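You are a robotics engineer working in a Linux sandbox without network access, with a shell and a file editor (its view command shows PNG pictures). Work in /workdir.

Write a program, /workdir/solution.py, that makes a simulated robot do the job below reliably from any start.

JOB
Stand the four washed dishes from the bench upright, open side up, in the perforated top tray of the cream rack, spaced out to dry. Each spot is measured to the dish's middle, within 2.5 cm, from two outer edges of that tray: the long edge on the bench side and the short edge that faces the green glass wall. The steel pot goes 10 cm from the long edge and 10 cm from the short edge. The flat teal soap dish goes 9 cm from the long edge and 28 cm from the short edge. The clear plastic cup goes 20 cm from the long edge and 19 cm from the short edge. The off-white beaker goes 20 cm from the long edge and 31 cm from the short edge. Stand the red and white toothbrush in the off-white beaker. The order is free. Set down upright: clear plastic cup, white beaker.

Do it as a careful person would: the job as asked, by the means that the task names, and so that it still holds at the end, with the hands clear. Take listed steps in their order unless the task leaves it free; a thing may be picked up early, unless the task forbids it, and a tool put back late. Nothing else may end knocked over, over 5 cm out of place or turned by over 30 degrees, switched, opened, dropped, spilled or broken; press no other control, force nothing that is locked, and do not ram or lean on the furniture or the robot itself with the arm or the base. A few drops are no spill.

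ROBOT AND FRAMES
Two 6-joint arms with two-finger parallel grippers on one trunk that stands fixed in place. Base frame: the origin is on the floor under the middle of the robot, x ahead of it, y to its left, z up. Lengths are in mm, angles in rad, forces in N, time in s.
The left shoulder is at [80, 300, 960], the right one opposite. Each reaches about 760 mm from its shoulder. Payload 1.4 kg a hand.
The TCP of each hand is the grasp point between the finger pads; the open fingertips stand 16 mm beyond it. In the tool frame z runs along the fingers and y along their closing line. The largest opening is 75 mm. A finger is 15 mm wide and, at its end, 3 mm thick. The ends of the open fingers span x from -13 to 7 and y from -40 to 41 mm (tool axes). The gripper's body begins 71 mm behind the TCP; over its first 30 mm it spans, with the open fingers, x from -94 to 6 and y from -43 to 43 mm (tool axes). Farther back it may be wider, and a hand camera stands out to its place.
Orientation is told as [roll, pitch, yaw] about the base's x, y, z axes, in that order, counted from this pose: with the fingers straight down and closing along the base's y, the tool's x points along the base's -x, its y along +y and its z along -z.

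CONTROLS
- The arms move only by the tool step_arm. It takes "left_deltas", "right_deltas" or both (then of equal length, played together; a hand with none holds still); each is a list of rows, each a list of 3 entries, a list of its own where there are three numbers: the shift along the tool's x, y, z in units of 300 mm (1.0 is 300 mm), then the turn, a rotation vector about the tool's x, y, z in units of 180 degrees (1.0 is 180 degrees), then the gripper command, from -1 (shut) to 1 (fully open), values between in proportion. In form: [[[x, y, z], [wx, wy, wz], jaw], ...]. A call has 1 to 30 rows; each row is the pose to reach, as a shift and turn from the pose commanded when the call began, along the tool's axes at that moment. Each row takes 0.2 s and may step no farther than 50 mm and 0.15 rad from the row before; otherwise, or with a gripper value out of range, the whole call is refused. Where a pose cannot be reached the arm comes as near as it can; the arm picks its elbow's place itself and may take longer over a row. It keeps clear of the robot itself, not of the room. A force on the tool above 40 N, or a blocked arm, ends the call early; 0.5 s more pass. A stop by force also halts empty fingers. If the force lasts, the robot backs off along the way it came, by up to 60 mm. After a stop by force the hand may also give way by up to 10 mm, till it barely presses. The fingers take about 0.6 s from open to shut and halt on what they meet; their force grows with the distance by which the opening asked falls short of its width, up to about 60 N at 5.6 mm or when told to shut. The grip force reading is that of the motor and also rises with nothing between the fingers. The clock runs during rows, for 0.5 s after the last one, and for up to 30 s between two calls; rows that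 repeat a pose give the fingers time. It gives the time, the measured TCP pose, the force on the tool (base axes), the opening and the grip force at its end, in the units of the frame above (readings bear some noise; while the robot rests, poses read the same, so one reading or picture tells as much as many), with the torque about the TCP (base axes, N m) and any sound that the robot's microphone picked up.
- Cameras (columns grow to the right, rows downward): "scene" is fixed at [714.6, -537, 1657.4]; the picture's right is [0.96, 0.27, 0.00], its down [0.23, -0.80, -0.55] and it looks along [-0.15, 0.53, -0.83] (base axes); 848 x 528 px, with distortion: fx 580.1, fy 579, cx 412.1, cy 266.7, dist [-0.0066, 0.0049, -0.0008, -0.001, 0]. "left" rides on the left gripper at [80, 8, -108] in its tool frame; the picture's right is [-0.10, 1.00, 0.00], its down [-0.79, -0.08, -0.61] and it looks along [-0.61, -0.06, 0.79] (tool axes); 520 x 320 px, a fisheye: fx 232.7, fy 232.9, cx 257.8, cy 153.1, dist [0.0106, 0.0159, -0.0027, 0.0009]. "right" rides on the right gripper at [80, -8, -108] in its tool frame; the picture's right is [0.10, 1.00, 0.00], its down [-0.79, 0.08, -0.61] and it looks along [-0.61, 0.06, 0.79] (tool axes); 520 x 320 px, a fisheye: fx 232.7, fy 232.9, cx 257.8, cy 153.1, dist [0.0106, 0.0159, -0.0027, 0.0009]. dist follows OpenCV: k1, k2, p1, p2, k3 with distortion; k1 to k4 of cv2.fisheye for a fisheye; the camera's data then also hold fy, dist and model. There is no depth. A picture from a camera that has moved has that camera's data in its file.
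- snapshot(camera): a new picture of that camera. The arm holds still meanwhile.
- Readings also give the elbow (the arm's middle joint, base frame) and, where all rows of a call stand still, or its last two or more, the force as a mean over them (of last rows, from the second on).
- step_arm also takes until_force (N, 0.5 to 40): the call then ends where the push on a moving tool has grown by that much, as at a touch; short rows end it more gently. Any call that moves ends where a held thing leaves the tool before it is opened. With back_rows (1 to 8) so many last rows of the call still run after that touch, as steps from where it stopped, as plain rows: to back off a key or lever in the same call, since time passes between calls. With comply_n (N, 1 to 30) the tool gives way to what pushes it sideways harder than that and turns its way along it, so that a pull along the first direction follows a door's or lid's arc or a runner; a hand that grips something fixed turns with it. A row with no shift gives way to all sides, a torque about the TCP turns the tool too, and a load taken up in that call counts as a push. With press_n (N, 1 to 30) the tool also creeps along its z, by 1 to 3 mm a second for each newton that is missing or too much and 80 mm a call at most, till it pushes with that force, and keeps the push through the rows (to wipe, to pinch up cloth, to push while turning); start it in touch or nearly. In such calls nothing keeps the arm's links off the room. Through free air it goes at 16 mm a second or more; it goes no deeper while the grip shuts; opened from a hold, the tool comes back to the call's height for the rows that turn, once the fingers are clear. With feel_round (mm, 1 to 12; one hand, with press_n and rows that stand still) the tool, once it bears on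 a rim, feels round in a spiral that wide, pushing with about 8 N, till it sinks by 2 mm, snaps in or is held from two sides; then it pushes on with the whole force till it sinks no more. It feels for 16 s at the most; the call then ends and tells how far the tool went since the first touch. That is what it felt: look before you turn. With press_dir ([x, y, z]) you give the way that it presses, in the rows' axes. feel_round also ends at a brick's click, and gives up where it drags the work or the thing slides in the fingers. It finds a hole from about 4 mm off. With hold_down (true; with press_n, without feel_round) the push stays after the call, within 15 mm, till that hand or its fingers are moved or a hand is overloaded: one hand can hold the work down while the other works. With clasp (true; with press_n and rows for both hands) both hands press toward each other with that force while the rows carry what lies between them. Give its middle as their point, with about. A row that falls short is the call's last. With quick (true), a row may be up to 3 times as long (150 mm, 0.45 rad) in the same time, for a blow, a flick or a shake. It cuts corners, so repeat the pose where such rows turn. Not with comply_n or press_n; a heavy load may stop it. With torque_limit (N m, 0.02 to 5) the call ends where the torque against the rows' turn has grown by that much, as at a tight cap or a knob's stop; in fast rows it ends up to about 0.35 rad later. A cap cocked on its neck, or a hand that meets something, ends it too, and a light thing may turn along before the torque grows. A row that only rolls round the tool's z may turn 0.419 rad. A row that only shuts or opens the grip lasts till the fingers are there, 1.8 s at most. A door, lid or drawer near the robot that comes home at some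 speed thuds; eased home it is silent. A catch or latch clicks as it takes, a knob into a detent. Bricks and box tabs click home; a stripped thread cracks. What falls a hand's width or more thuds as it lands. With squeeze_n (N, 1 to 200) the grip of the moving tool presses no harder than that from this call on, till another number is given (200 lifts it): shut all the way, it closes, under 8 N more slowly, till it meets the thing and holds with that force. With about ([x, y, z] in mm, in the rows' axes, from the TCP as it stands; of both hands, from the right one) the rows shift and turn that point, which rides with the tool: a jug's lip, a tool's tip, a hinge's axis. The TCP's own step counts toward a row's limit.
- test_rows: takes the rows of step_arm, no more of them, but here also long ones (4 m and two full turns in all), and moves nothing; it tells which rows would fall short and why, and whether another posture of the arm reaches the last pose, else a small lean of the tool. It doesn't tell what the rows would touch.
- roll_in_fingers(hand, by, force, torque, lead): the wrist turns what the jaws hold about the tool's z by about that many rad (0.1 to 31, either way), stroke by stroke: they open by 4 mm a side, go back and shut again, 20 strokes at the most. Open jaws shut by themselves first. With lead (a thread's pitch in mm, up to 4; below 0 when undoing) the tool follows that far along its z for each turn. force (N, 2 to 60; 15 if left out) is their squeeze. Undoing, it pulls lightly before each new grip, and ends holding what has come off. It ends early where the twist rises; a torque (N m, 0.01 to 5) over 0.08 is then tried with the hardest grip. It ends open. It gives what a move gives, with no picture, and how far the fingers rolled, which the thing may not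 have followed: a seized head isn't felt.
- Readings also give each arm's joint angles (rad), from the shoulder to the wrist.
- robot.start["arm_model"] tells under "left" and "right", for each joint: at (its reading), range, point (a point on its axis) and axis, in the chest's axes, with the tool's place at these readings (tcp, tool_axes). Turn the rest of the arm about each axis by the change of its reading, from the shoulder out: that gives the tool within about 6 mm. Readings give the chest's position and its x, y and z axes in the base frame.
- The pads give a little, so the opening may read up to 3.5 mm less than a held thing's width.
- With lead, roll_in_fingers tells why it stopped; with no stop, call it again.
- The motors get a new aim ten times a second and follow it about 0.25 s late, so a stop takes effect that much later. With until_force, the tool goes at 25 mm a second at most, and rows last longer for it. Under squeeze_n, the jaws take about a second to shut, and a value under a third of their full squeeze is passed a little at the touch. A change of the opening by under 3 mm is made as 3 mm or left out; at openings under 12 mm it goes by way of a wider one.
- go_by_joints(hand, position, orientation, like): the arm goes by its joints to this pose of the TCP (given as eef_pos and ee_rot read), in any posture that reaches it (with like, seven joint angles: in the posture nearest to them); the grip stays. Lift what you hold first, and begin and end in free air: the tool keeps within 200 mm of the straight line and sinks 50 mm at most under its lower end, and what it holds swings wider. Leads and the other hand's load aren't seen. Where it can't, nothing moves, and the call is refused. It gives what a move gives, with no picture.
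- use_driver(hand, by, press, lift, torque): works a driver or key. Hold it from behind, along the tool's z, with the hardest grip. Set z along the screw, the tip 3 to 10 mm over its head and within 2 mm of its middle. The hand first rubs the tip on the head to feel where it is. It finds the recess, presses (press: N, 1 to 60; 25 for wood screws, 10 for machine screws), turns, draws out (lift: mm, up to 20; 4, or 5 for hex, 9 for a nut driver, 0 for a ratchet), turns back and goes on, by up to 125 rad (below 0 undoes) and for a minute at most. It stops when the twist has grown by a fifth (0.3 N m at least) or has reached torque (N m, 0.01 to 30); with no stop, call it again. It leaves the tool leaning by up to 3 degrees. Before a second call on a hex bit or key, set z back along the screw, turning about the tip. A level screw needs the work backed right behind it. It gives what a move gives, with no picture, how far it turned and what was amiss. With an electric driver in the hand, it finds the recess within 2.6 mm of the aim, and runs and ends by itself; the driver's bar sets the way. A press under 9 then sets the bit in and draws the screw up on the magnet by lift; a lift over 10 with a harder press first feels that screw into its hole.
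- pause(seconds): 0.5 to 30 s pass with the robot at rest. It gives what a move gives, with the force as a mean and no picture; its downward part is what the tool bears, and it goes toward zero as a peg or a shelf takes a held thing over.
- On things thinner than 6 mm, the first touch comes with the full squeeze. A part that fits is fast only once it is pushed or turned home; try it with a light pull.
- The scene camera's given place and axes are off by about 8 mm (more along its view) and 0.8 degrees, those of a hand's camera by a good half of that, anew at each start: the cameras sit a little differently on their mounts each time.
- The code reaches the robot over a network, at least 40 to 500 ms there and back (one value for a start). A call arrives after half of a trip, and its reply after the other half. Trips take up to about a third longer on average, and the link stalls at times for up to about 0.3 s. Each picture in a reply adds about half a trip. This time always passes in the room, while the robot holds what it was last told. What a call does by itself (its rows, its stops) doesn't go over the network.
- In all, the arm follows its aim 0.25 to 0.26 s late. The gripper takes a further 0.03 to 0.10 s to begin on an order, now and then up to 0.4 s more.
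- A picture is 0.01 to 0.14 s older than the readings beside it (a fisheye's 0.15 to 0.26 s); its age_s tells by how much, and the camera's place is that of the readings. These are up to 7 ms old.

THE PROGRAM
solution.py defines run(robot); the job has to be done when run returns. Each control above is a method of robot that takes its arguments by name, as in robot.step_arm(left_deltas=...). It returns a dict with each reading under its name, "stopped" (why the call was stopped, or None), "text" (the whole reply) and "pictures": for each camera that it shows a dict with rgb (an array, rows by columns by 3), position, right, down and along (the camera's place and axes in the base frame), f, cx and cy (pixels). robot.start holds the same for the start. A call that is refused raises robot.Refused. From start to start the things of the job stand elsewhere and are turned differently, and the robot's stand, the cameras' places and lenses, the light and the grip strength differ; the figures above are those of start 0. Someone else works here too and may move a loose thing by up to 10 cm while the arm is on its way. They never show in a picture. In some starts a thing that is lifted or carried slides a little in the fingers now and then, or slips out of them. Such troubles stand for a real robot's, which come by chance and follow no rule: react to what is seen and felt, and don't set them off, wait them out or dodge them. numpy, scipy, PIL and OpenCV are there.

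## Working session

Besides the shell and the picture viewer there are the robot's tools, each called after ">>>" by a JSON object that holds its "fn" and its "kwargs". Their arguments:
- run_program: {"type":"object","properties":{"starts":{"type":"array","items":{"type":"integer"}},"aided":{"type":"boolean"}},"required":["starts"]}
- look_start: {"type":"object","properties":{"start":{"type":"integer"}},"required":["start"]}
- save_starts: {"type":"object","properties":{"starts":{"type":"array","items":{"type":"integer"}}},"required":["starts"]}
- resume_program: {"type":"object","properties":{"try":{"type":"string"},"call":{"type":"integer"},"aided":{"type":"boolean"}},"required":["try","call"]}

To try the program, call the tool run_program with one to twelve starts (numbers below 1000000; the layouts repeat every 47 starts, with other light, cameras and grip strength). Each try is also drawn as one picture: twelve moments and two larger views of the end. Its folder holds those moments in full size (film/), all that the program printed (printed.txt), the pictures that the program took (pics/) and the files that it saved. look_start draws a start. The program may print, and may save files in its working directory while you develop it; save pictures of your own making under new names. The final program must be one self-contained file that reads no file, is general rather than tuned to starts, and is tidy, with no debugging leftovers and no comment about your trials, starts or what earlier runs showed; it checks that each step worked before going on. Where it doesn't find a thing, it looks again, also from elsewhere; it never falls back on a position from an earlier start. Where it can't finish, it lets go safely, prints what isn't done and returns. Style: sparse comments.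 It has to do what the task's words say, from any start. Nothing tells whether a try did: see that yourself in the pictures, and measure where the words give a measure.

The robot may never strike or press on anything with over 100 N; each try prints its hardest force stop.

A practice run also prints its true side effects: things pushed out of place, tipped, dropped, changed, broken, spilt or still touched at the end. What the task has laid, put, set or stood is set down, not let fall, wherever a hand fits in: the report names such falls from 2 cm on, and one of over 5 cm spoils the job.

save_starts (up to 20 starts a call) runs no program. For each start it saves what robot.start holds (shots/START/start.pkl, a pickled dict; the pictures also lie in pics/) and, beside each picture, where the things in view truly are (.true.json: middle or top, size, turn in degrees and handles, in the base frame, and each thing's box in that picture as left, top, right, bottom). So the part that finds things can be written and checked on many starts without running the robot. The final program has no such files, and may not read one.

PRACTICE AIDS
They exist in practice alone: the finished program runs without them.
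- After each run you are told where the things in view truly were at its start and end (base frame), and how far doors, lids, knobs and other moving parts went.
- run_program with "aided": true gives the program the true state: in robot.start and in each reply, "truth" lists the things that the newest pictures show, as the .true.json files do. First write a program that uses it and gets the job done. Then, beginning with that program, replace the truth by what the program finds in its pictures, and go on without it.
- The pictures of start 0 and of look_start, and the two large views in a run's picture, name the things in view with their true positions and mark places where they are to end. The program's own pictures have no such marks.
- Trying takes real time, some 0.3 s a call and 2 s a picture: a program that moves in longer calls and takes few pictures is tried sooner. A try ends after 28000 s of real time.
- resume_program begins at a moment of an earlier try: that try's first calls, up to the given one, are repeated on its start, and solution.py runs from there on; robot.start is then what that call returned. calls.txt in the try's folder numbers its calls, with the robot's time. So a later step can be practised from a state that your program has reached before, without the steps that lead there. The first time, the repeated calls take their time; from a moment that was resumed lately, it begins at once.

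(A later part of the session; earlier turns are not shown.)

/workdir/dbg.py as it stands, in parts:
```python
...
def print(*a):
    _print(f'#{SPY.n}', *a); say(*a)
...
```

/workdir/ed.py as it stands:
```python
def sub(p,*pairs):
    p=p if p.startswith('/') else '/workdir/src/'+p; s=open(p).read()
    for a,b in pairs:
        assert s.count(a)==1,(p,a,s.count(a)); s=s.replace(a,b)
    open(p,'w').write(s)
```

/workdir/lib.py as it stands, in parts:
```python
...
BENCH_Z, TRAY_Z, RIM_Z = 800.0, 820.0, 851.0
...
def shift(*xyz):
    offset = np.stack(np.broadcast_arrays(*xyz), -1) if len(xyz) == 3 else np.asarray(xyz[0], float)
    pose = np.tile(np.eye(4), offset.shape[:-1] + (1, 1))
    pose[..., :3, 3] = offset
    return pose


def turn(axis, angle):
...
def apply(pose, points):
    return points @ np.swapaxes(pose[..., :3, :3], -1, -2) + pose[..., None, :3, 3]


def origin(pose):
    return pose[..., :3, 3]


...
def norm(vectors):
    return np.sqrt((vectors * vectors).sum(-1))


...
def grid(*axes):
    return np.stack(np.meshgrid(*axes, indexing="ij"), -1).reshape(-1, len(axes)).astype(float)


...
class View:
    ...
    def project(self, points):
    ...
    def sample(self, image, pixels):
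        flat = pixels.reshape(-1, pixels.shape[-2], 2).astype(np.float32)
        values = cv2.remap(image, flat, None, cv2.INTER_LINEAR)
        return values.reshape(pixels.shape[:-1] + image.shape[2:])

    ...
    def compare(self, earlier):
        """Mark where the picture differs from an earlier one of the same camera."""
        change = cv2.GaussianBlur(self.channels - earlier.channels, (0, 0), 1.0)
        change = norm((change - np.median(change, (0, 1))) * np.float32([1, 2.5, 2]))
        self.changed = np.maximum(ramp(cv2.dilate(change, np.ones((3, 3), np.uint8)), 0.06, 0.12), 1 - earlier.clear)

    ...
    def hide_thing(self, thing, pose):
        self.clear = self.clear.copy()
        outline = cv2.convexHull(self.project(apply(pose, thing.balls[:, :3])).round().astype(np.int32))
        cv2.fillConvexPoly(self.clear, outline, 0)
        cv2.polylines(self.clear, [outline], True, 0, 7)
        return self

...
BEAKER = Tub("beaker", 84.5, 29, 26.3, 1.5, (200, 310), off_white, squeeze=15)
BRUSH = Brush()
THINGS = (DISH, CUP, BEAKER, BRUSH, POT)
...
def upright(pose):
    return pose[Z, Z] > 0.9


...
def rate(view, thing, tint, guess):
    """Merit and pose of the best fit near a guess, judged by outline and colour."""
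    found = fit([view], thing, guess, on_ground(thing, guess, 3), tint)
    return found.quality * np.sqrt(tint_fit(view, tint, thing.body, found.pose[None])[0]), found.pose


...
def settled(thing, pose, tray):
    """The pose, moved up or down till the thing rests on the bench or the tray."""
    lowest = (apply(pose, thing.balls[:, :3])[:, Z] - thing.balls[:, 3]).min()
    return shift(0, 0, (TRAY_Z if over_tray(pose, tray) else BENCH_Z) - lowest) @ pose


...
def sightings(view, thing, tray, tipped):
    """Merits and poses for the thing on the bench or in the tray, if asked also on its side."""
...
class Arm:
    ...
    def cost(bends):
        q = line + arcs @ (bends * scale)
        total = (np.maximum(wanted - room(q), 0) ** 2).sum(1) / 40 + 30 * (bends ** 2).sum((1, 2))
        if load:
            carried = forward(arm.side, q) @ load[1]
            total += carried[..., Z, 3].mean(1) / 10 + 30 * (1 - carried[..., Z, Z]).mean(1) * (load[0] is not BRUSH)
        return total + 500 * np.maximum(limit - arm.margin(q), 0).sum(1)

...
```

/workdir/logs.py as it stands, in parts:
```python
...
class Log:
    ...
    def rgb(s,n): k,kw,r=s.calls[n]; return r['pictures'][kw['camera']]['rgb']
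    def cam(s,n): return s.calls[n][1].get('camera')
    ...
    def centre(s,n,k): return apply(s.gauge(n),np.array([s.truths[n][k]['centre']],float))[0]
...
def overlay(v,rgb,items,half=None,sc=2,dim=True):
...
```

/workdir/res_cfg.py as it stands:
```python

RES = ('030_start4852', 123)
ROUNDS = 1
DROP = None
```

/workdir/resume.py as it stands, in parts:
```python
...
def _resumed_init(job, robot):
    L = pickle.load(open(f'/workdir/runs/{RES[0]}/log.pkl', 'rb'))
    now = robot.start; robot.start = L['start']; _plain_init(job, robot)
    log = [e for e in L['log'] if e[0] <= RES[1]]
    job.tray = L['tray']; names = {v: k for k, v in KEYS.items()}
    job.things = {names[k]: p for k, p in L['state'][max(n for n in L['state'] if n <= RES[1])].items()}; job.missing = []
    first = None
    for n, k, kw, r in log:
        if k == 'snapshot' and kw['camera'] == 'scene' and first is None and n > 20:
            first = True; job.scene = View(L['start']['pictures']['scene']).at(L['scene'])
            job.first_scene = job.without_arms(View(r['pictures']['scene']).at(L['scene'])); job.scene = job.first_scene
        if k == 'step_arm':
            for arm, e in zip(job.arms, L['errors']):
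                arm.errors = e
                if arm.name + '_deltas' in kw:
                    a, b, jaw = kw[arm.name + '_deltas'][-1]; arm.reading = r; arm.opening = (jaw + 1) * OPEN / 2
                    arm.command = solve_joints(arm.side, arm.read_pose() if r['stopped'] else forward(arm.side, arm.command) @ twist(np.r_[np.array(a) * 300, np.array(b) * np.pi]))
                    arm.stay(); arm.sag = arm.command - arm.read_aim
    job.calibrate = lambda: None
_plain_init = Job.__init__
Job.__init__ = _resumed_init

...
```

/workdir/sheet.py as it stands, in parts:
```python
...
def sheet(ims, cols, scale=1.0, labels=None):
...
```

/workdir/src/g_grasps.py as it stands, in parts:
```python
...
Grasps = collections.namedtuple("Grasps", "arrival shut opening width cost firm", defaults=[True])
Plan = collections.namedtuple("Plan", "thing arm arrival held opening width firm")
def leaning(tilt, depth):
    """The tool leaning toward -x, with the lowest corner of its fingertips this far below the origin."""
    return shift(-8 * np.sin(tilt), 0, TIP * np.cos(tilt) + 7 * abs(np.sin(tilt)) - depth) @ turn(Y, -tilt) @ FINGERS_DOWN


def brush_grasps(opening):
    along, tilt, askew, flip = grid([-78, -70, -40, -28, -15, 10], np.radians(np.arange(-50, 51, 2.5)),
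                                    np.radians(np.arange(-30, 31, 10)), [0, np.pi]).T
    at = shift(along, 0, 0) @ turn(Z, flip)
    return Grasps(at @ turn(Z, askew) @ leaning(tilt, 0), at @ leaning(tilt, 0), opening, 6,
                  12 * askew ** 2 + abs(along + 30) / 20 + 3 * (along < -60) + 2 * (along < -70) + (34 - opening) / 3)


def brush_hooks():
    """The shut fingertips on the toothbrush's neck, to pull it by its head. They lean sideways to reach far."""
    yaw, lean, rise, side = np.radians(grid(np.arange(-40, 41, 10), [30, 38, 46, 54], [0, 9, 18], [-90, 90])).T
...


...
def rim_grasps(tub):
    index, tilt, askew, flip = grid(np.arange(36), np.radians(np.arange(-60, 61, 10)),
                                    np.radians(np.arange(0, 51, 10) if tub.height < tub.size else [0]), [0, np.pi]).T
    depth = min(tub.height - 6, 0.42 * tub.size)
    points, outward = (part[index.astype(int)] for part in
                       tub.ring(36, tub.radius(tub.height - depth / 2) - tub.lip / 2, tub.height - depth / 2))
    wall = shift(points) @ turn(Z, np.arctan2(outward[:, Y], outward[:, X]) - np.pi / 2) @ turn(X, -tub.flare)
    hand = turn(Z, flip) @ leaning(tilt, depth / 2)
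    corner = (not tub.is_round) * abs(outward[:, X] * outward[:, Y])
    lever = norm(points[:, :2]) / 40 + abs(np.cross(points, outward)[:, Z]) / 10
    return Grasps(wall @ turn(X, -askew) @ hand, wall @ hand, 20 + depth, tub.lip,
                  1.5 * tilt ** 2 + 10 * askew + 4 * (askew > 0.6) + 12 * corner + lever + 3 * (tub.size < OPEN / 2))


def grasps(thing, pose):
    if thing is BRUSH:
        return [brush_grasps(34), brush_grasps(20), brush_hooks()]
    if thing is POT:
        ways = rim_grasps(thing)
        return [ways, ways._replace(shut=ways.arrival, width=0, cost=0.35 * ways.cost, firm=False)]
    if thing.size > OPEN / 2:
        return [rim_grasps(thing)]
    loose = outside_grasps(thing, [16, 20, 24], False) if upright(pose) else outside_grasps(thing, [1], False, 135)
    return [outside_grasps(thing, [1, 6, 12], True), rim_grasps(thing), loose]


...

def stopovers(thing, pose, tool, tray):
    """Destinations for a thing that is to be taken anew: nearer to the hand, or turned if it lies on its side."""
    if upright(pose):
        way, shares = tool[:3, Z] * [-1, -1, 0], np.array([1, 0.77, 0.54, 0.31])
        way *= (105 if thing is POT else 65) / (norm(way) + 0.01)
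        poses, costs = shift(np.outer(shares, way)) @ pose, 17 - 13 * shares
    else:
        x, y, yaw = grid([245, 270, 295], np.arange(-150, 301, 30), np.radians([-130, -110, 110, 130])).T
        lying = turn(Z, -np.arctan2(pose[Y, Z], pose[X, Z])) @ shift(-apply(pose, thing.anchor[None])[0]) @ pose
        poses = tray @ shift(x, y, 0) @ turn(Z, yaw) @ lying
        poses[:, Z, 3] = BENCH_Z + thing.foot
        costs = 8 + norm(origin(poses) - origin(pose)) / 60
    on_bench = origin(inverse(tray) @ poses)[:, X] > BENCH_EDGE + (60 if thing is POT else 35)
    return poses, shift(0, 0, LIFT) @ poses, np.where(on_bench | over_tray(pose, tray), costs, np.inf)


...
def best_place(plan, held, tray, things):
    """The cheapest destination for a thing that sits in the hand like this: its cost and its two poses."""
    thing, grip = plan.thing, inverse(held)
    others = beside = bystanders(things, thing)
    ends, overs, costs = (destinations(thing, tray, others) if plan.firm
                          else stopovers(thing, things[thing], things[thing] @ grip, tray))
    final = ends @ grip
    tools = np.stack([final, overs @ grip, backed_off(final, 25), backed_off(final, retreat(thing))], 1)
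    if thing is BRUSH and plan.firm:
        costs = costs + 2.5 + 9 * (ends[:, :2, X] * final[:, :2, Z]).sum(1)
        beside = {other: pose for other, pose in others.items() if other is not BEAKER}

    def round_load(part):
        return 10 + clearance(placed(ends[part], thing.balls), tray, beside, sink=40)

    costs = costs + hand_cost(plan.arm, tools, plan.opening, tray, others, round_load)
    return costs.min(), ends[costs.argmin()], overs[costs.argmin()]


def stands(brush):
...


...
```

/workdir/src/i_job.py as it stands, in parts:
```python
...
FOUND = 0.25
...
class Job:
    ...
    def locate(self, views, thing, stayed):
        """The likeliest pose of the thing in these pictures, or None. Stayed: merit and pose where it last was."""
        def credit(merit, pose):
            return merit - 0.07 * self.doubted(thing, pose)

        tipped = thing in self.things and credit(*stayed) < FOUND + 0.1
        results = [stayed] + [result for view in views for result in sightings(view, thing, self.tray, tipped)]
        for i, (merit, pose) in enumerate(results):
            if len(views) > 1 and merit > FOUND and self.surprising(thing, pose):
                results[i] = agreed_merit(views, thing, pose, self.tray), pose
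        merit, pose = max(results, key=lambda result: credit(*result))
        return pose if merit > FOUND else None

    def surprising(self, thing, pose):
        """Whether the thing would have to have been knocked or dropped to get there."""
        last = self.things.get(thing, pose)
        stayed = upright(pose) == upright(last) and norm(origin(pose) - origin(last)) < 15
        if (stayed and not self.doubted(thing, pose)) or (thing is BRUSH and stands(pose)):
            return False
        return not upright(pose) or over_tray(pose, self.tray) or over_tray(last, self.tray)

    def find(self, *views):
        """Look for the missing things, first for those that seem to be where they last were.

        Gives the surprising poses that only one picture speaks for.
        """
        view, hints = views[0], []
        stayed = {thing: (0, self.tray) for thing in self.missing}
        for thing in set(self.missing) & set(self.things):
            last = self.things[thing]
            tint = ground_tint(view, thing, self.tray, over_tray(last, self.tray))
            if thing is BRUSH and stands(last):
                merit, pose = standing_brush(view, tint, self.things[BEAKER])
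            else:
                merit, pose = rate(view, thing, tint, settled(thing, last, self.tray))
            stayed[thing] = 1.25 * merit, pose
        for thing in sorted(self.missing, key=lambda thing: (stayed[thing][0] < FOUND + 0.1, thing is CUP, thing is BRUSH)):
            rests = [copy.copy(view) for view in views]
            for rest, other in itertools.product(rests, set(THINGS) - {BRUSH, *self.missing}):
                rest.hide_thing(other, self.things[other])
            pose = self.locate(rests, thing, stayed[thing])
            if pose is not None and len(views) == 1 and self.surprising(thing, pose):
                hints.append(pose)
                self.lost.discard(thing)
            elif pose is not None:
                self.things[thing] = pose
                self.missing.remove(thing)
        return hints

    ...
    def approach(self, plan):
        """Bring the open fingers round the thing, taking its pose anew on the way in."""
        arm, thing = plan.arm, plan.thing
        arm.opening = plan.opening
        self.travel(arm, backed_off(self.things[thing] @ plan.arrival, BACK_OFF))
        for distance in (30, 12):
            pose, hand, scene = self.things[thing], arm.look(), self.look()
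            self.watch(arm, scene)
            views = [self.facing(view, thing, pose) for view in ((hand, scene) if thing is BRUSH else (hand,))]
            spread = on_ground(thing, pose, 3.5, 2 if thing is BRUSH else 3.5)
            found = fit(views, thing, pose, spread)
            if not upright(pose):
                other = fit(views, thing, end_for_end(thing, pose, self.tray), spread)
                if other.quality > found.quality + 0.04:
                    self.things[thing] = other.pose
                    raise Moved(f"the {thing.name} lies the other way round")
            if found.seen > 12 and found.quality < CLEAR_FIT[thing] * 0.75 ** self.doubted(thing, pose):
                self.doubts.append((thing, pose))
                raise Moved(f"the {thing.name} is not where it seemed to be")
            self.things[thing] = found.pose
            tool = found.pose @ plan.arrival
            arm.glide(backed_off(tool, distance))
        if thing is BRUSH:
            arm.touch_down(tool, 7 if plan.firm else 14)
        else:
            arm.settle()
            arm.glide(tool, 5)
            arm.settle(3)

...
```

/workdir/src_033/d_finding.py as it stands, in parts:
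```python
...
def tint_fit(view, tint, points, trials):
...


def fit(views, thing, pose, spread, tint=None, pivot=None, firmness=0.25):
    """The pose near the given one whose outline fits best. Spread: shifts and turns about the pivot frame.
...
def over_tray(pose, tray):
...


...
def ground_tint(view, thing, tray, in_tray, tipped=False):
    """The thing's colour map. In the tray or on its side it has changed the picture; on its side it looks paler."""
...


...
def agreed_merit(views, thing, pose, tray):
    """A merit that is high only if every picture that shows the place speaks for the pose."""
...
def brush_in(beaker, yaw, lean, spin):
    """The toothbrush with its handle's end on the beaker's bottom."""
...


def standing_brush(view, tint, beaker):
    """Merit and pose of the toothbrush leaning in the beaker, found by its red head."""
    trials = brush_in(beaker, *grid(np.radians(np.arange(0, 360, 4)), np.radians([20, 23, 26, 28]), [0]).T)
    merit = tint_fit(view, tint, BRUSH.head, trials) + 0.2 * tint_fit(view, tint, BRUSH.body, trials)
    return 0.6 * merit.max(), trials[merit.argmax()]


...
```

```bash
cd /workdir && python3 - <<'E'
from ed import sub
sub('g_grasps.py',('''        ways = rim_grasps(thing)
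        return [ways, ways._replace(shut=ways.arrival, width=0, cost=0.35 * ways.cost, firm=False)]
''','''        return [rim_grasps(thing), rim_hooks(thing)]
'''),
('''def grasps(thing, pose):''','''def rim_hooks(tub):
    """The open fingers astride the near wall, to pull a vessel that is too far off to be gripped squarely."""
    ways = rim_grasps(tub)
    fingers, inward = ways.arrival[:, :2, Z], -origin(ways.arrival)[:, :2]
    square = (fingers * inward).sum(1) > 0.75 * norm(fingers) * norm(inward)
    return Grasps(ways.arrival[square], ways.arrival[square], ways.opening, 0, 0.2 * ways.cost[square] + 1, False)


def grasps(thing, pose):'''),
('4 * (askew > 0.6)','4 * (askew > 0.5)'))
E
python3 build.py; export OMP_NUM_THREADS=1 OPENBLAS_NUM_THREADS=1; python3 t_pot.py '[(0,0),(60,0),(0,-60),(40,70),(-50,-50)]'; printf "RES = ('044_start7189', 162)\nROUNDS = 3\nDROP = None\n" > res_cfg.py; python3 build.py verb.py dbg.py res_cfg.py resume.py
```

```text
6 0,0 d669 | rF ask4 at[-51.  43.  39.] t50 m0.61
6 60,0 d727 | rF ask24 at[-63.  23.  39.] t54 m0.26
6 0,-60 d668 | rF ask4 at[-42.  51.  40.] t40 m0.24
6 40,70 d715 | rF ask14 at[-58.  33.  39.] t52 m0.28
6 -50,-50 d619 | rF ask4 at[-32.  58.  41.] t30 m0.35
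8 0,0 d756 | lhook ask44 at[-58.  37.  40.] t48 m0.12 pull104 | lF ask24 at[-62.  27.  40.] t26 m0.29
8 60,0 d813 | NONE
8 0,-60 d770 | lF ask44 at[-58.  36.  40.] t52 m0.17
8 40,70 d784 | lhook ask54 at[-69.   9.  39.] t57 m0.30 pull104 | lhook ask34 at[-67.   6.  39.] t34 m0.35 pull103 | lF ask4 at[-32.  58.  41.] t30 m0.26
8 -50,-50 d720 | lF ask24 at[-43.  52.  40.] t46 m0.22
17 0,0 d674 | rF ask4 at[-51.  43.  39.] t50 m0.59
17 60,0 d731 | rF ask24 at[-63.  23.  39.] t54 m0.27
17 0,-60 d668 | rF ask4 at[-42. -51.  40.] t40 m0.23
17 40,70 d724 | rF ask14 at[-58.  33.  39.] t52 m0.11
17 -50,-50 d620 | rF ask4 at[-32.  58.  41.] t30 m0.26
```

>>> {"fn": "resume_program", "kwargs": {"try": "044_start7189", "call": 162, "aided": true}}

```text
start 7189: the program ran to its end; ended at 389 s after 61 calls; force stops 0; side effects: none; picture: runs/045_start7189/film.png
truly, at the start (base frame, mm): steel pot middle [804.0, 154.0, 826.0], turned -45.0 degrees; top rack tray top [453.0, 99.0, 820.0], turned -45.0 degrees; soap dish middle [567.0, 563.0, 808.0], turned -45.0 degrees; clear dosing cup middle [677.0, 239.0, 835.0], turned -45.0 degrees; white beaker middle [600.0, 406.0, 843.0], turned 19.0 degrees; old toothbrush middle [645.0, 296.0, 805.0], turned -45.0 degrees; green bench drawer middle [533.0, 533.0, 669.0], slid to 0.0 (shut 0.0, open 330.0)
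truly, at the end (base frame, mm): steel pot middle [542.0, 55.0, 846.0], turned -22.0 degrees; top rack tray top [453.0, 99.0, 820.0], turned -45.0 degrees; soap dish middle [423.0, 188.0, 828.0], turned -45.0 degrees; clear dosing cup middle [406.0, 48.0, 855.0], turned -36.0 degrees; white beaker middle [326.0, 135.0, 863.0], turned 19.0 degrees; old toothbrush middle [342.0, 148.0, 904.0], turned 120.0 degrees; green bench drawer middle [533.0, 533.0, 669.0], slid to 0.0 (shut 0.0, open 330.0)
truly, parts that move: green bench drawer slides from 0 (shut) to 330 (open) mm: 0 at the start, 0 to 0 on the way, 0 at the end; yellow bench drawer slides from 0 (shut) to 330 (open) mm: 0 at the start, 0 to 0 on the way, 0 at the end
#61 Not in place: toothbrush
#61 time 173 cpu 18
```

```bash
cd /workdir; cut -c1-330 runs/045_start7189/dbg.txt | head -90 | sed 's/np.True_/T/g; s/np.False_/F/g'
```

```text
#1 unchanged 0.68 [0.0, -0.0, 0.0]
#1 locate toothbrush  stayed 0.00 False
#2    send 10 miss [3.2 0.8 0.1] F [-9.4, 2.0, -5.1] gap 33.5
#3 locate toothbrush hand stayed 0.00 False
#4    send 10 miss [ 0.3  2.4 -3.3] F [4.0, 2.6, 3.2] gap 33.5
#5    send 11 miss [-3.5 -0.3 -1.5] F [-1.5, 1.3, -1.3] gap 33.5
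#6 agreed toothbrush 0.06 [103.0, 51.0, 0.0] True
#6 locate toothbrush hand stayed 0.00 False
#7    send 11 miss [2.5 1.2 3.3] F [0.1, 0.0, -1.0] gap 33.5
#8    send 8 miss [-3.3 -0.5 -1.1] F [-6.1, 0.2, -2.7] gap 33.5
#9 locate toothbrush hand stayed 0.00 False
#10    send 8 miss [ 1.8  2.2 -0. ] F [3.7, 3.0, 2.0] gap 33.5
#11    send 18 miss [-2.7  0.7 -2.5] F [-12.5, 0.9, -2.4] gap 33.5
#12 locate toothbrush hand stayed 0.00 False
#13    send 18 miss [1.6 1.7 0.2] F [4.8, 2.4, 2.9] gap 33.5
#14    send 3 miss [-4.3  0.4 -0.3] F [-6.3, -3.2, -3.7] gap 33.5
#15 locate toothbrush hand stayed 0.00 False
#16    send 3 miss [2.4 0.5 0.7] F [3.3, 1.8, 3.0] gap 33.5
#16 SURVEY [('dish', [43.0, 85.0, 0.0], 'err [1.4 1.3 0.5] tilt 0/0'), ('beaker', [-64.0, 114.0, 0.0], 'err [ 0.1 -1.  -0.8] tilt 0/0'), ('pot', [286.0, -211.0, -20.0], 'err [-1.1 -1.4 -0.2] tilt 0/0'), ('toothbrush', [280.0, 4.0, -23.0], 'err [ 323.9 -105.9 -101.7] tilt 28/90'), ('cup', [-70.0, -3.0, 0.0], 'err [-0.3 -0.4  0.2]
#16 PLAN steel pot ('left', 'firm False open 48.56 place 5.5 tilt 52 askew 0', [-36.0, 58.0, 40.0])
#17    send 15 miss [ 0.3 -0.9 -4. ] F [-8.5, -1.1, -0.5] gap 48.6
#18    send 6 miss [-0.7 -2.4 -1.7] F [-2.3, 0.3, 1.5] gap 48.6
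#20 fit 1 steel pot q 0.49 seen 19 ev 7.1 moved [1.4 1.1 0.5 0.  0.  0. ] err [ 0.3 -0.3  0.2] tilt 0/0
#21    send 2 miss [ 0.7 -1.9  1.2] F [-12.1, 1.3, 1.2] gap 48.6
#23 fit 1 steel pot q 0.48 seen 18 ev 6.7 moved [-0.4  0.5 -0.9  0.   0.   0. ] err [-0.1  0.2 -0.7] tilt 0/0
#24    send 2 miss [ 0.1 -2.2  0.5] F [-12.6, 1.3, 0.1] gap 48.6
#25    send 1 miss [ 0.2 -1.2  0.4] F [-10.0, 1.3, 0.3] gap 48.6
#26    send 3 miss [ 0.3 -0.4  1.9] F [-12.5, 1.9, 1.1] gap 48.6
#27    send 2 miss [ 2.  -0.5  2.8] F [6.1, 0.4, 0.0] gap 48.6
#28    send 19 miss [ 6.  -3.2  5. ] F [8.6, -0.5, -1.5] gap 48.6
#29    send 5 miss [ 2.8 -0.1 -0.6] F [0.0, 0.2, -3.9] gap 48.6
#30    send 20 miss [ 0.1 -0.7  5.1] F [3.9, 2.3, 3.4] gap 48.6
#31 locate steel pot  stayed 0.07 ([275.0, -139.0, -20.0], 'upright', T, 'surprise', F)
#31 locate toothbrush  stayed 0.00 False
#31 SURVEY [('dish', [43.0, 85.0, 0.0], 'err [1.4 1.3 0.5] tilt 0/0'), ('beaker', [-64.0, 114.0, 0.0], 'err [ 0.1 -1.1 -0.8] tilt 0/0'), ('pot', [275.0, -139.0, -20.0], 'err [-1.5 -2.1 -0.2] tilt 0/0'), ('toothbrush', [280.0, 4.0, -23.0], 'err [ 323.9 -105.9 -101.7] tilt 28/90'), ('cup', [-70.0, -3.0, 0.0], 'err [-0.4 -0.4  0.2]
#31 PLAN steel pot ('left', 'firm True open 48.56 place 0.0 tilt 38 askew 20', [-53.0, 42.0, 40.0])
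#32    send 13 miss [-2.1  2.8 -0.3] F [-9.1, -0.3, -1.8] gap 48.6
#33    send 5 miss [-1.1 -1.   1.4] F [-13.6, 1.8, -1.6] gap 48.6
#35 fit 1 steel pot q 0.48 seen 22 ev 7.9 moved [2.1 1.4 0.3 0.  0.  0. ] err [ 0.6 -0.8  0.1] tilt 0/0
#36    send 3 miss [1.  0.4 0.5] F [-8.6, 2.4, 0.8] gap 48.6
#38 fit 1 steel pot q 0.45 seen 23 ev 7.5 moved [-0.6  0.2 -1.4  0.   0.   0. ] err [-0.  -0.6 -1.3] tilt 0/0
#39    send 2 miss [ 0.5 -1.2  0.4] F [-8.8, 1.0, 0.5] gap 48.6
#40    send 3 miss [ 2.1 -1.   1.3] F [-13.4, 1.6, 0.0] gap 48.6
#41    send 1 miss [ 1.6 -0.8  0.9] F [10.3, -1.1, 2.8] gap 6.2
#41 grip 0 gap 6.2 F 53.5 miss [ 1.6 -0.8  0.9]
#42    send 10 miss [-10.7  -0.2 -22.6] F [-0.1, 0.1, -4.4] gap 6.2
#43    send 6 miss [-2.7  0.7  1.5] F [-3.8, -0.5, -4.5] gap 6.2
#45 fit 2 steel pot q 0.42 seen 40 ev 11.5 moved [-3.2  5.9 -9.9  4.1  1.6  2.8] err [ 3.9 -0.1 -1. ] tilt 16/16
#45 fit 2 steel pot q 0.44 seen 40 ev 12.2 moved [-4.   6.1 -9.7  4.   1.7  2.4] err [ 3.1  0.1 -1.1] tilt 16/16
#46    send 12 miss [-1.2 -3.5  4.6] F [-0.4, 1.1, -3.4] gap 6.2
#47    send 5 miss [ 0.8 -3.  10.8] F [-5.2, 3.5, -2.0] gap 6.2
#49 fit 2 steel pot q 0.42 seen 36 ev 10.1 moved [0.5 0.6 0.  0.2 0.1 2.4] err [ 1.1  0.4 -2.5] tilt 2/1
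#49 fit 2 steel pot q 0.42 seen 36 ev 10.1 moved [0.5 0.6 0.  0.2 0.1 2.4] err [ 1.1  0.4 -2.5] tilt 2/1
#50    send 2 miss [-0.2 -1.5 -0.2] F [0.1, 0.7, -0.5] gap 6.2
#51    send 6 miss [-0.  -0.9  2.2] F [0.2, -0.7, 0.1] gap 6.2
#52    send 1 miss [ 0.5 -0.1 -1.9] F [-0.3, 0.6, -1.1] gap 6.2
#53    send 2 miss [ 1.6 -0.  -0.3] F [-0.3, -0.7, 0.1] gap 6.2
#54    send 1 miss [ 1.9 -0.2  2.2] F [-0.3, -0.7, 1.2] gap 6.2
#55    send 1 miss [ 2.  -0.4  5.6] F [1.1, -1.1, 2.8] gap 6.2
#56    send 1 miss [ 0.1 -0.1  0.3] F [-0.7, -0.4, 0.9] gap 6.2
#56 down [ 2.1 -0.5 -1.1]
#57    send 4 miss [ 7.3 -1.5  3.6] F [0.5, 0.0, 0.2] gap 48.3
#57 grip 48.56 gap 48.3 F 0.0 miss [ 7.3 -1.5  3.6]
#58    send 3 miss [ 3.4 -0.6  7.8] F [7.3, -4.8, -0.6] gap 48.3
#59    send 2 miss [ 3.9 -1.1  8.3] F [5.3, -3.3, 0.7] gap 48.3
#60    send 15 miss [-1.6 -0.7  2.3] F [1.0, 0.5, -0.6] gap 48.3
#61 unchanged 0.6 [0.0, -0.0, 0.0]
#61 locate toothbrush  stayed 0.00 False
#61 SURVEY [('dish', [43.0, 85.0, 0.0], 'err [1.4 1.3 0.5] tilt 0/0'), ('beaker', [-64.0, 114.0, 0.0], 'err [ 0.1 -1.1 -0.8] tilt 0/0'), ('pot', [31.0, -96.0, 0.0], 'err [-0.8 -1.6 -0.2] tilt 0/0'), ('toothbrush', [280.0, 4.0, -23.0], 'err [ 323.9 -105.9 -101.7] tilt 28/90'), ('cup', [-70.0, -3.0, 0.0], 'err [-0.4 -0.3  0.2] til
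#61 Not in place: toothbrush
#61 time 173 cpu 18
```

```bash
cd /workdir && cp -r src src_045 && python3 - <<'E'
from ed import sub
sub('d_finding.py',
('''def standing_brush(view, tint, beaker):
    """Merit and pose of the toothbrush leaning in the beaker, found by its red head."""
    trials = brush_in(beaker, *grid(np.radians(np.arange(0, 360, 4)), np.radians([20, 23, 26, 28]), [0]).T)
    merit = tint_fit(view, tint, BRUSH.head, trials) + 0.2 * tint_fit(view, tint, BRUSH.body, trials)
    return 0.6 * merit.max(), trials[merit.argmax()]
''','''def standing_brush(views, tray, beaker):
    """Merit and pose of the toothbrush leaning in the beaker, found by its red head."""
    trials = brush_in(beaker, *grid(np.radians(np.arange(0, 360, 4)), np.radians([20, 23, 26, 28]), [0]).T)
    merit = np.inf
    for view in views:
        tint = ground_tint(view, BRUSH, tray, over_tray(beaker, tray))
        merit = np.minimum(merit, tint_fit(view, tint, BRUSH.head, trials) + 0.2 * tint_fit(view, tint, BRUSH.body, trials))
    return 0.6 * merit.max(), trials[merit.argmax()]


def propped_brush(views, tray):
    """Merits and poses for the toothbrush at any slant, its head and band where both pictures show red."""
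    axes = np.arange(-170, 440, 4), np.arange(-230, 330, 4), np.arange(-16, 90, 4)
    points = apply(tray, grid(*axes)).reshape(*map(len, axes), 3)
    red = np.min([view.sample(view.red * view.clear, view.project(points)) for view in views], 0) > 0.5
    labels = ndimage.label(red, np.ones((3, 3, 3)))[0]
    spots = [points[labels == label].mean(0) for label, _ in collections.Counter(labels[red]).most_common(5)]
    for head, band in itertools.permutations(spots, 2):
        way = band - head
        if abs(norm(way) - 87) < 15 and abs(way[Z]) < 55:
            middle = shift((head + band) / 2) @ turn(Z, np.arctan2(way[Y], way[X])) @ turn(Y, -np.arcsin(way[Z] / norm(way)))
            pose = fit(views, BRUSH, middle @ shift(29, 0, -BRUSH.axis_z), (3, 3, 3, 0, 0.04, 0.04), pivot=middle).pose
            yield agreed_merit(views, BRUSH, pose, tray), pose
'''))
E
python3 build.py; cat > t_prop.py <<'E'
from logs import *
from sheet import sheet
ims=[];lab=[]
for run,lo,hi in eval(sys.argv[1]):
    g=Log(run); snaps=[n for n,(k,kw,r) in g.calls.items() if k=='snapshot']; sc=None
    first=[n for n in snaps if g.cam(n)=='scene'][0]
    for n in snaps:
        if not lo<=n<=hi: continue
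        v=g.view(n)
        if g.cam(n)=='scene': sc=v; sn=n; sc.compare(g.view(first)) if first<lo else None; continue
        if sc is None: continue
        t=time.time(); R=sorted(propped_brush([v,sc],g.tray),key=lambda r:-r[0]); T=g.truths[n]['toothbrush']
        print(run,sn,n,f'{time.time()-t:.1f}s','tilt',T['tilt'],[(round(m,2),(apply(p,np.array([[0,3,5.]]))[0]-g.centre(n,'toothbrush')).round().tolist(),round(np.degrees(np.arcsin(p[2,0])))) for m,p in R])
        if R and len(ims)<8:
            for w,k in ((sc,sn),(v,n)): ims.append(overlay(w,g.rgb(k),[(BRUSH,R[0][1])],(100,80),2)); lab.append(k)
if ims: cv2.imwrite('v/a.png',sheet(ims,4,labels=lab))
E
grep -n "left the tool" runs/030_start4852/dbg.txt runs/031_start4852/dbg.txt | cut -c1-80; python3 t_prop.py "[('030_start4852',147,175),('031_start4852',10,60)]" | sed 's/np.float[0-9]*//g'
```

```text
runs/030_start4852/dbg.txt:136:#143 STOPPED stopped in row 12 (right hand): the 
runs/030_start4852/dbg.txt:137:#143 TEXT ['stopped in row 12 (right hand): the h
runs/030_start4852/dbg.txt:138:#143 the right arm was stopped: stopped in row 12
runs/031_start4852/dbg.txt:30:#21 STOPPED stopped in row 9 (right hand): the hel
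runs/031_start4852/dbg.txt:31:#21 TEXT ['stopped in row 9 (right hand): the held
runs/031_start4852/dbg.txt:32:#21 the right arm was stopped: stopped in row 9 (r
030_start4852 148 150 1.6s tilt 103 [((0.51), [-2.0, 4.0, 1.0], 15), ((0.33), [-55.0, -6.0, -13.0], -15)]
030_start4852 148 154 1.5s tilt 103 [((0.42), [-4.0, 6.0, -4.0], 16), ((0.27), [-58.0, -4.0, -18.0], -15)]
030_start4852 155 157 0.1s tilt 103 []
030_start4852 158 165 0.1s tilt 103 []
030_start4852 166 169 0.1s tilt 103 []
031_start4852 11 19 0.1s tilt 89 []
```

```bash
cd /workdir && python3 - <<'E'
from ed import sub
sub('g_grasps.py',
('''def brush_grasps(opening):
    along, tilt, askew, flip = grid([-78, -70, -40, -28, -15, 10], np.radians(np.arange(-50, 51, 2.5)),
                                    np.radians(np.arange(-30, 31, 10)), [0, np.pi]).T
    at = shift(along, 0, 0) @ turn(Z, flip)
    return Grasps(at @ turn(Z, askew) @ leaning(tilt, 0), at @ leaning(tilt, 0), opening, 6,
                  12 * askew ** 2 + abs(along + 30) / 20 + 3 * (along < -60) + 2 * (along < -70) + (34 - opening) / 3)
''','''def brush_grasps(opening, firm):
    places = [-78, -70, -40, -28, -15, 10] if firm else [-70, -40, -15, 10, 30, 50, 70]
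    along, tilt, askew, flip = grid(places, np.radians(np.arange(-50, 51, 2.5 if firm else 10)),
                                    np.radians(np.arange(-30, 31, 10)), [0, np.pi]).T
    at = shift(along, 0, 0) @ turn(Z, flip)
    cost = 12 * askew ** 2 + abs(along + 30 * firm) / 20 + 3 * (along < -60) + 2 * (along < -70) + (34 - opening) / 3
    return Grasps(at @ turn(Z, askew) @ leaning(tilt, 0), at @ leaning(tilt, 0), opening, 6, cost, firm)
'''),
('''        return [brush_grasps(34), brush_grasps(20), brush_hooks()]
''','''        flat_on_bench = (apply(pose, thing.balls[:, :3])[:, Z] < BENCH_Z + 12).all()
        return [brush_grasps(opening, firm) for firm in (True, False) for opening in (34, 20)] + [brush_hooks()] * flat_on_bench
'''),
('''def stopovers(thing, pose, tool, tray):
    """Destinations for a thing that is to be taken anew: nearer to the hand, or turned if it lies on its side."""
    if upright(pose):
''','''def stopovers(plan, pose, tool, tray):
    """Destinations for a thing that is to be taken anew: nearer to the hand, or laid so that it is easy to take."""
    thing = plan.thing
    if thing is BRUSH and plan.width:
        x, y, yaw = grid([275, 300], np.arange(-60, 181, 60), np.radians(np.arange(0, 360, 30))).T
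        poses, costs = tray @ shift(x, y, BENCH_Z - TRAY_Z) @ turn(Z, yaw), 16 - 4 * np.cos(yaw) + abs(y) / 100
    elif upright(pose):
'''),
('else stopovers(thing, things[thing]','else stopovers(plan, things[thing]'))
sub('i_job.py',
('''        tipped = thing in self.things and credit(*stayed) < FOUND + 0.1
        results = [stayed] + [result for view in views for result in sightings(view, thing, self.tray, tipped)]
        for i, (merit, pose) in enumerate(results):
            if len(views) > 1 and merit > FOUND and self.surprising(thing, pose):
                results[i] = agreed_merit(views, thing, pose, self.tray), pose
''','''        rests = [copy.copy(view) for view in views]
        for rest, other in itertools.product(rests, set(THINGS) - {BRUSH, *self.missing}):
            rest.hide_thing(other, self.things[other])
        tipped = thing in self.things and credit(*stayed) < FOUND + 0.1
        results = [stayed] + [result for rest in rests for result in sightings(rest, thing, self.tray, tipped)]
        for i, (merit, pose) in enumerate(results):
            if len(views) > 1 and merit > FOUND and self.surprising(thing, pose):
                results[i] = agreed_merit(rests, thing, pose, self.tray), pose
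        if len(views) > 1 and thing is BRUSH and self.handled(thing):
            results += [standing_brush(views, self.tray, self.things[BEAKER]), *propped_brush(views, self.tray)]
'''),
('''    def surprising(self, thing, pose):
        """Whether the thing would have to have been knocked or dropped to get there."""
''','''    def handled(self, thing):
        return any(plan.thing is thing and plan.width for plan in self.failed) or stands(self.things.get(thing))

    def surprising(self, thing, pose):
        """Whether the thing may have been knocked or dropped to get there."""
'''),
('''        return not upright(pose) or over_tray(pose, self.tray) or over_tray(last, self.tray)
''','''        return (not upright(pose) or over_tray(pose, self.tray) or over_tray(last, self.tray)
                or (thing is BRUSH and self.handled(thing)))
'''),
('''            tint = ground_tint(view, thing, self.tray, over_tray(last, self.tray))
            if thing is BRUSH and stands(last):
                merit, pose = standing_brush(view, tint, self.things[BEAKER])
            else:
                merit, pose = rate(view, thing, tint, settled(thing, last, self.tray))
''','''            if thing is BRUSH and stands(last):
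                merit, pose = standing_brush([view], self.tray, self.things[BEAKER])
            else:
                tint = ground_tint(view, thing, self.tray, over_tray(last, self.tray))
                merit, pose = rate(view, thing, tint, last if thing is BRUSH else settled(thing, last, self.tray))
'''),
('''            rests = [copy.copy(view) for view in views]
            for rest, other in itertools.product(rests, set(THINGS) - {BRUSH, *self.missing}):
                rest.hide_thing(other, self.things[other])
            pose = self.locate(rests, thing, stayed[thing])
''','''            pose = self.locate(views, thing, stayed[thing])
'''),
('''            if not upright(pose):
                other''','''            if thing is not BRUSH and not upright(pose):
                other'''))
s=open('src/i_job.py').read()
s=s.replace('''    def handled(self, thing):
        return any(plan.thing is thing and plan.width for plan in self.failed) or stands(self.things.get(thing))
''','''    def handled_brush(self):
        return any(plan.thing is BRUSH and plan.width for plan in self.failed) or stands(self.things.get(BRUSH))
''').replace('self.handled(thing)','self.handled_brush()')
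open('src/i_job.py','w').write(s)
s=open('src/g_grasps.py').read()
s=s.replace('''        flat_on_bench = (apply(pose, thing.balls[:, :3])[:, Z] < BENCH_Z + 12).all()
        return [brush_grasps(opening, firm) for firm in (True, False) for opening in (34, 20)] + [brush_hooks()] * flat_on_bench
''','''        ways = [brush_grasps(opening, firm) for firm in (True, False) for opening in (34, 20)]
        return ways + [brush_hooks()] if (apply(pose, thing.balls[:, :3])[:, Z] < BENCH_Z + 12).all() else ways
''')
open('src/g_grasps.py','w').write(s)
s=open('resume.py').read()
s=s.replace("    job.calibrate = lambda: None\n","    job.calibrate = lambda: None\n    if globals().get('HANDLED'): job.failed.append(Plan(BRUSH, job.arms[0], np.eye(4), np.eye(4), 34, 6, True))\n")
open('resume.py','w').write(s)
E
printf "RES = ('030_start4852', 147)\nROUNDS = 5\nDROP = None\nHANDLED = True\n" > res_cfg.py; python3 build.py verb.py dbg.py res_cfg.py resume.py
```

```text
(no output)
```

>>> {"fn": "resume_program", "kwargs": {"try": "030_start4852", "call": 147, "aided": true}}

```text
start 4852: the program ran to its end; ended at 417 s after 72 calls; force stops 0; side effects: none; picture: runs/046_start4852/film.png
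truly, at the start (base frame, mm): steel pot middle [728.0, -260.0, 826.0], turned -90.0 degrees; top rack tray top [440.0, -50.0, 820.0], turned -90.0 degrees; soap dish middle [773.0, 286.0, 808.0], turned -90.0 degrees; clear dosing cup middle [697.0, -110.0, 835.0], turned -90.0 degrees; white beaker middle [627.0, 85.0, 843.0], turned 12.0 degrees; old toothbrush middle [715.0, -47.0, 805.0], turned -90.0 degrees
truly, at the end (base frame, mm): steel pot middle [479.0, -140.0, 846.0], turned -45.0 degrees; top rack tray top [440.0, -50.0, 820.0], turned -90.0 degrees; soap dish middle [486.0, 34.0, 828.0], turned -91.0 degrees; clear dosing cup middle [374.0, -49.0, 855.0], turned -96.0 degrees; white beaker middle [378.0, 62.0, 863.0], turned 12.0 degrees; old toothbrush middle [368.0, 40.0, 902.0], turned 65.0 degrees
truly, parts that move: green bench drawer slides from 0 (shut) to 330 (open) mm: 0 at the start, 0 to 0 on the way, 0 at the end; yellow bench drawer slides from 0 (shut) to 330 (open) mm: 0 at the start, 0 to 0 on the way, 0 at the end
#72 Everything is in place.
#72 time 198 cpu 26
```

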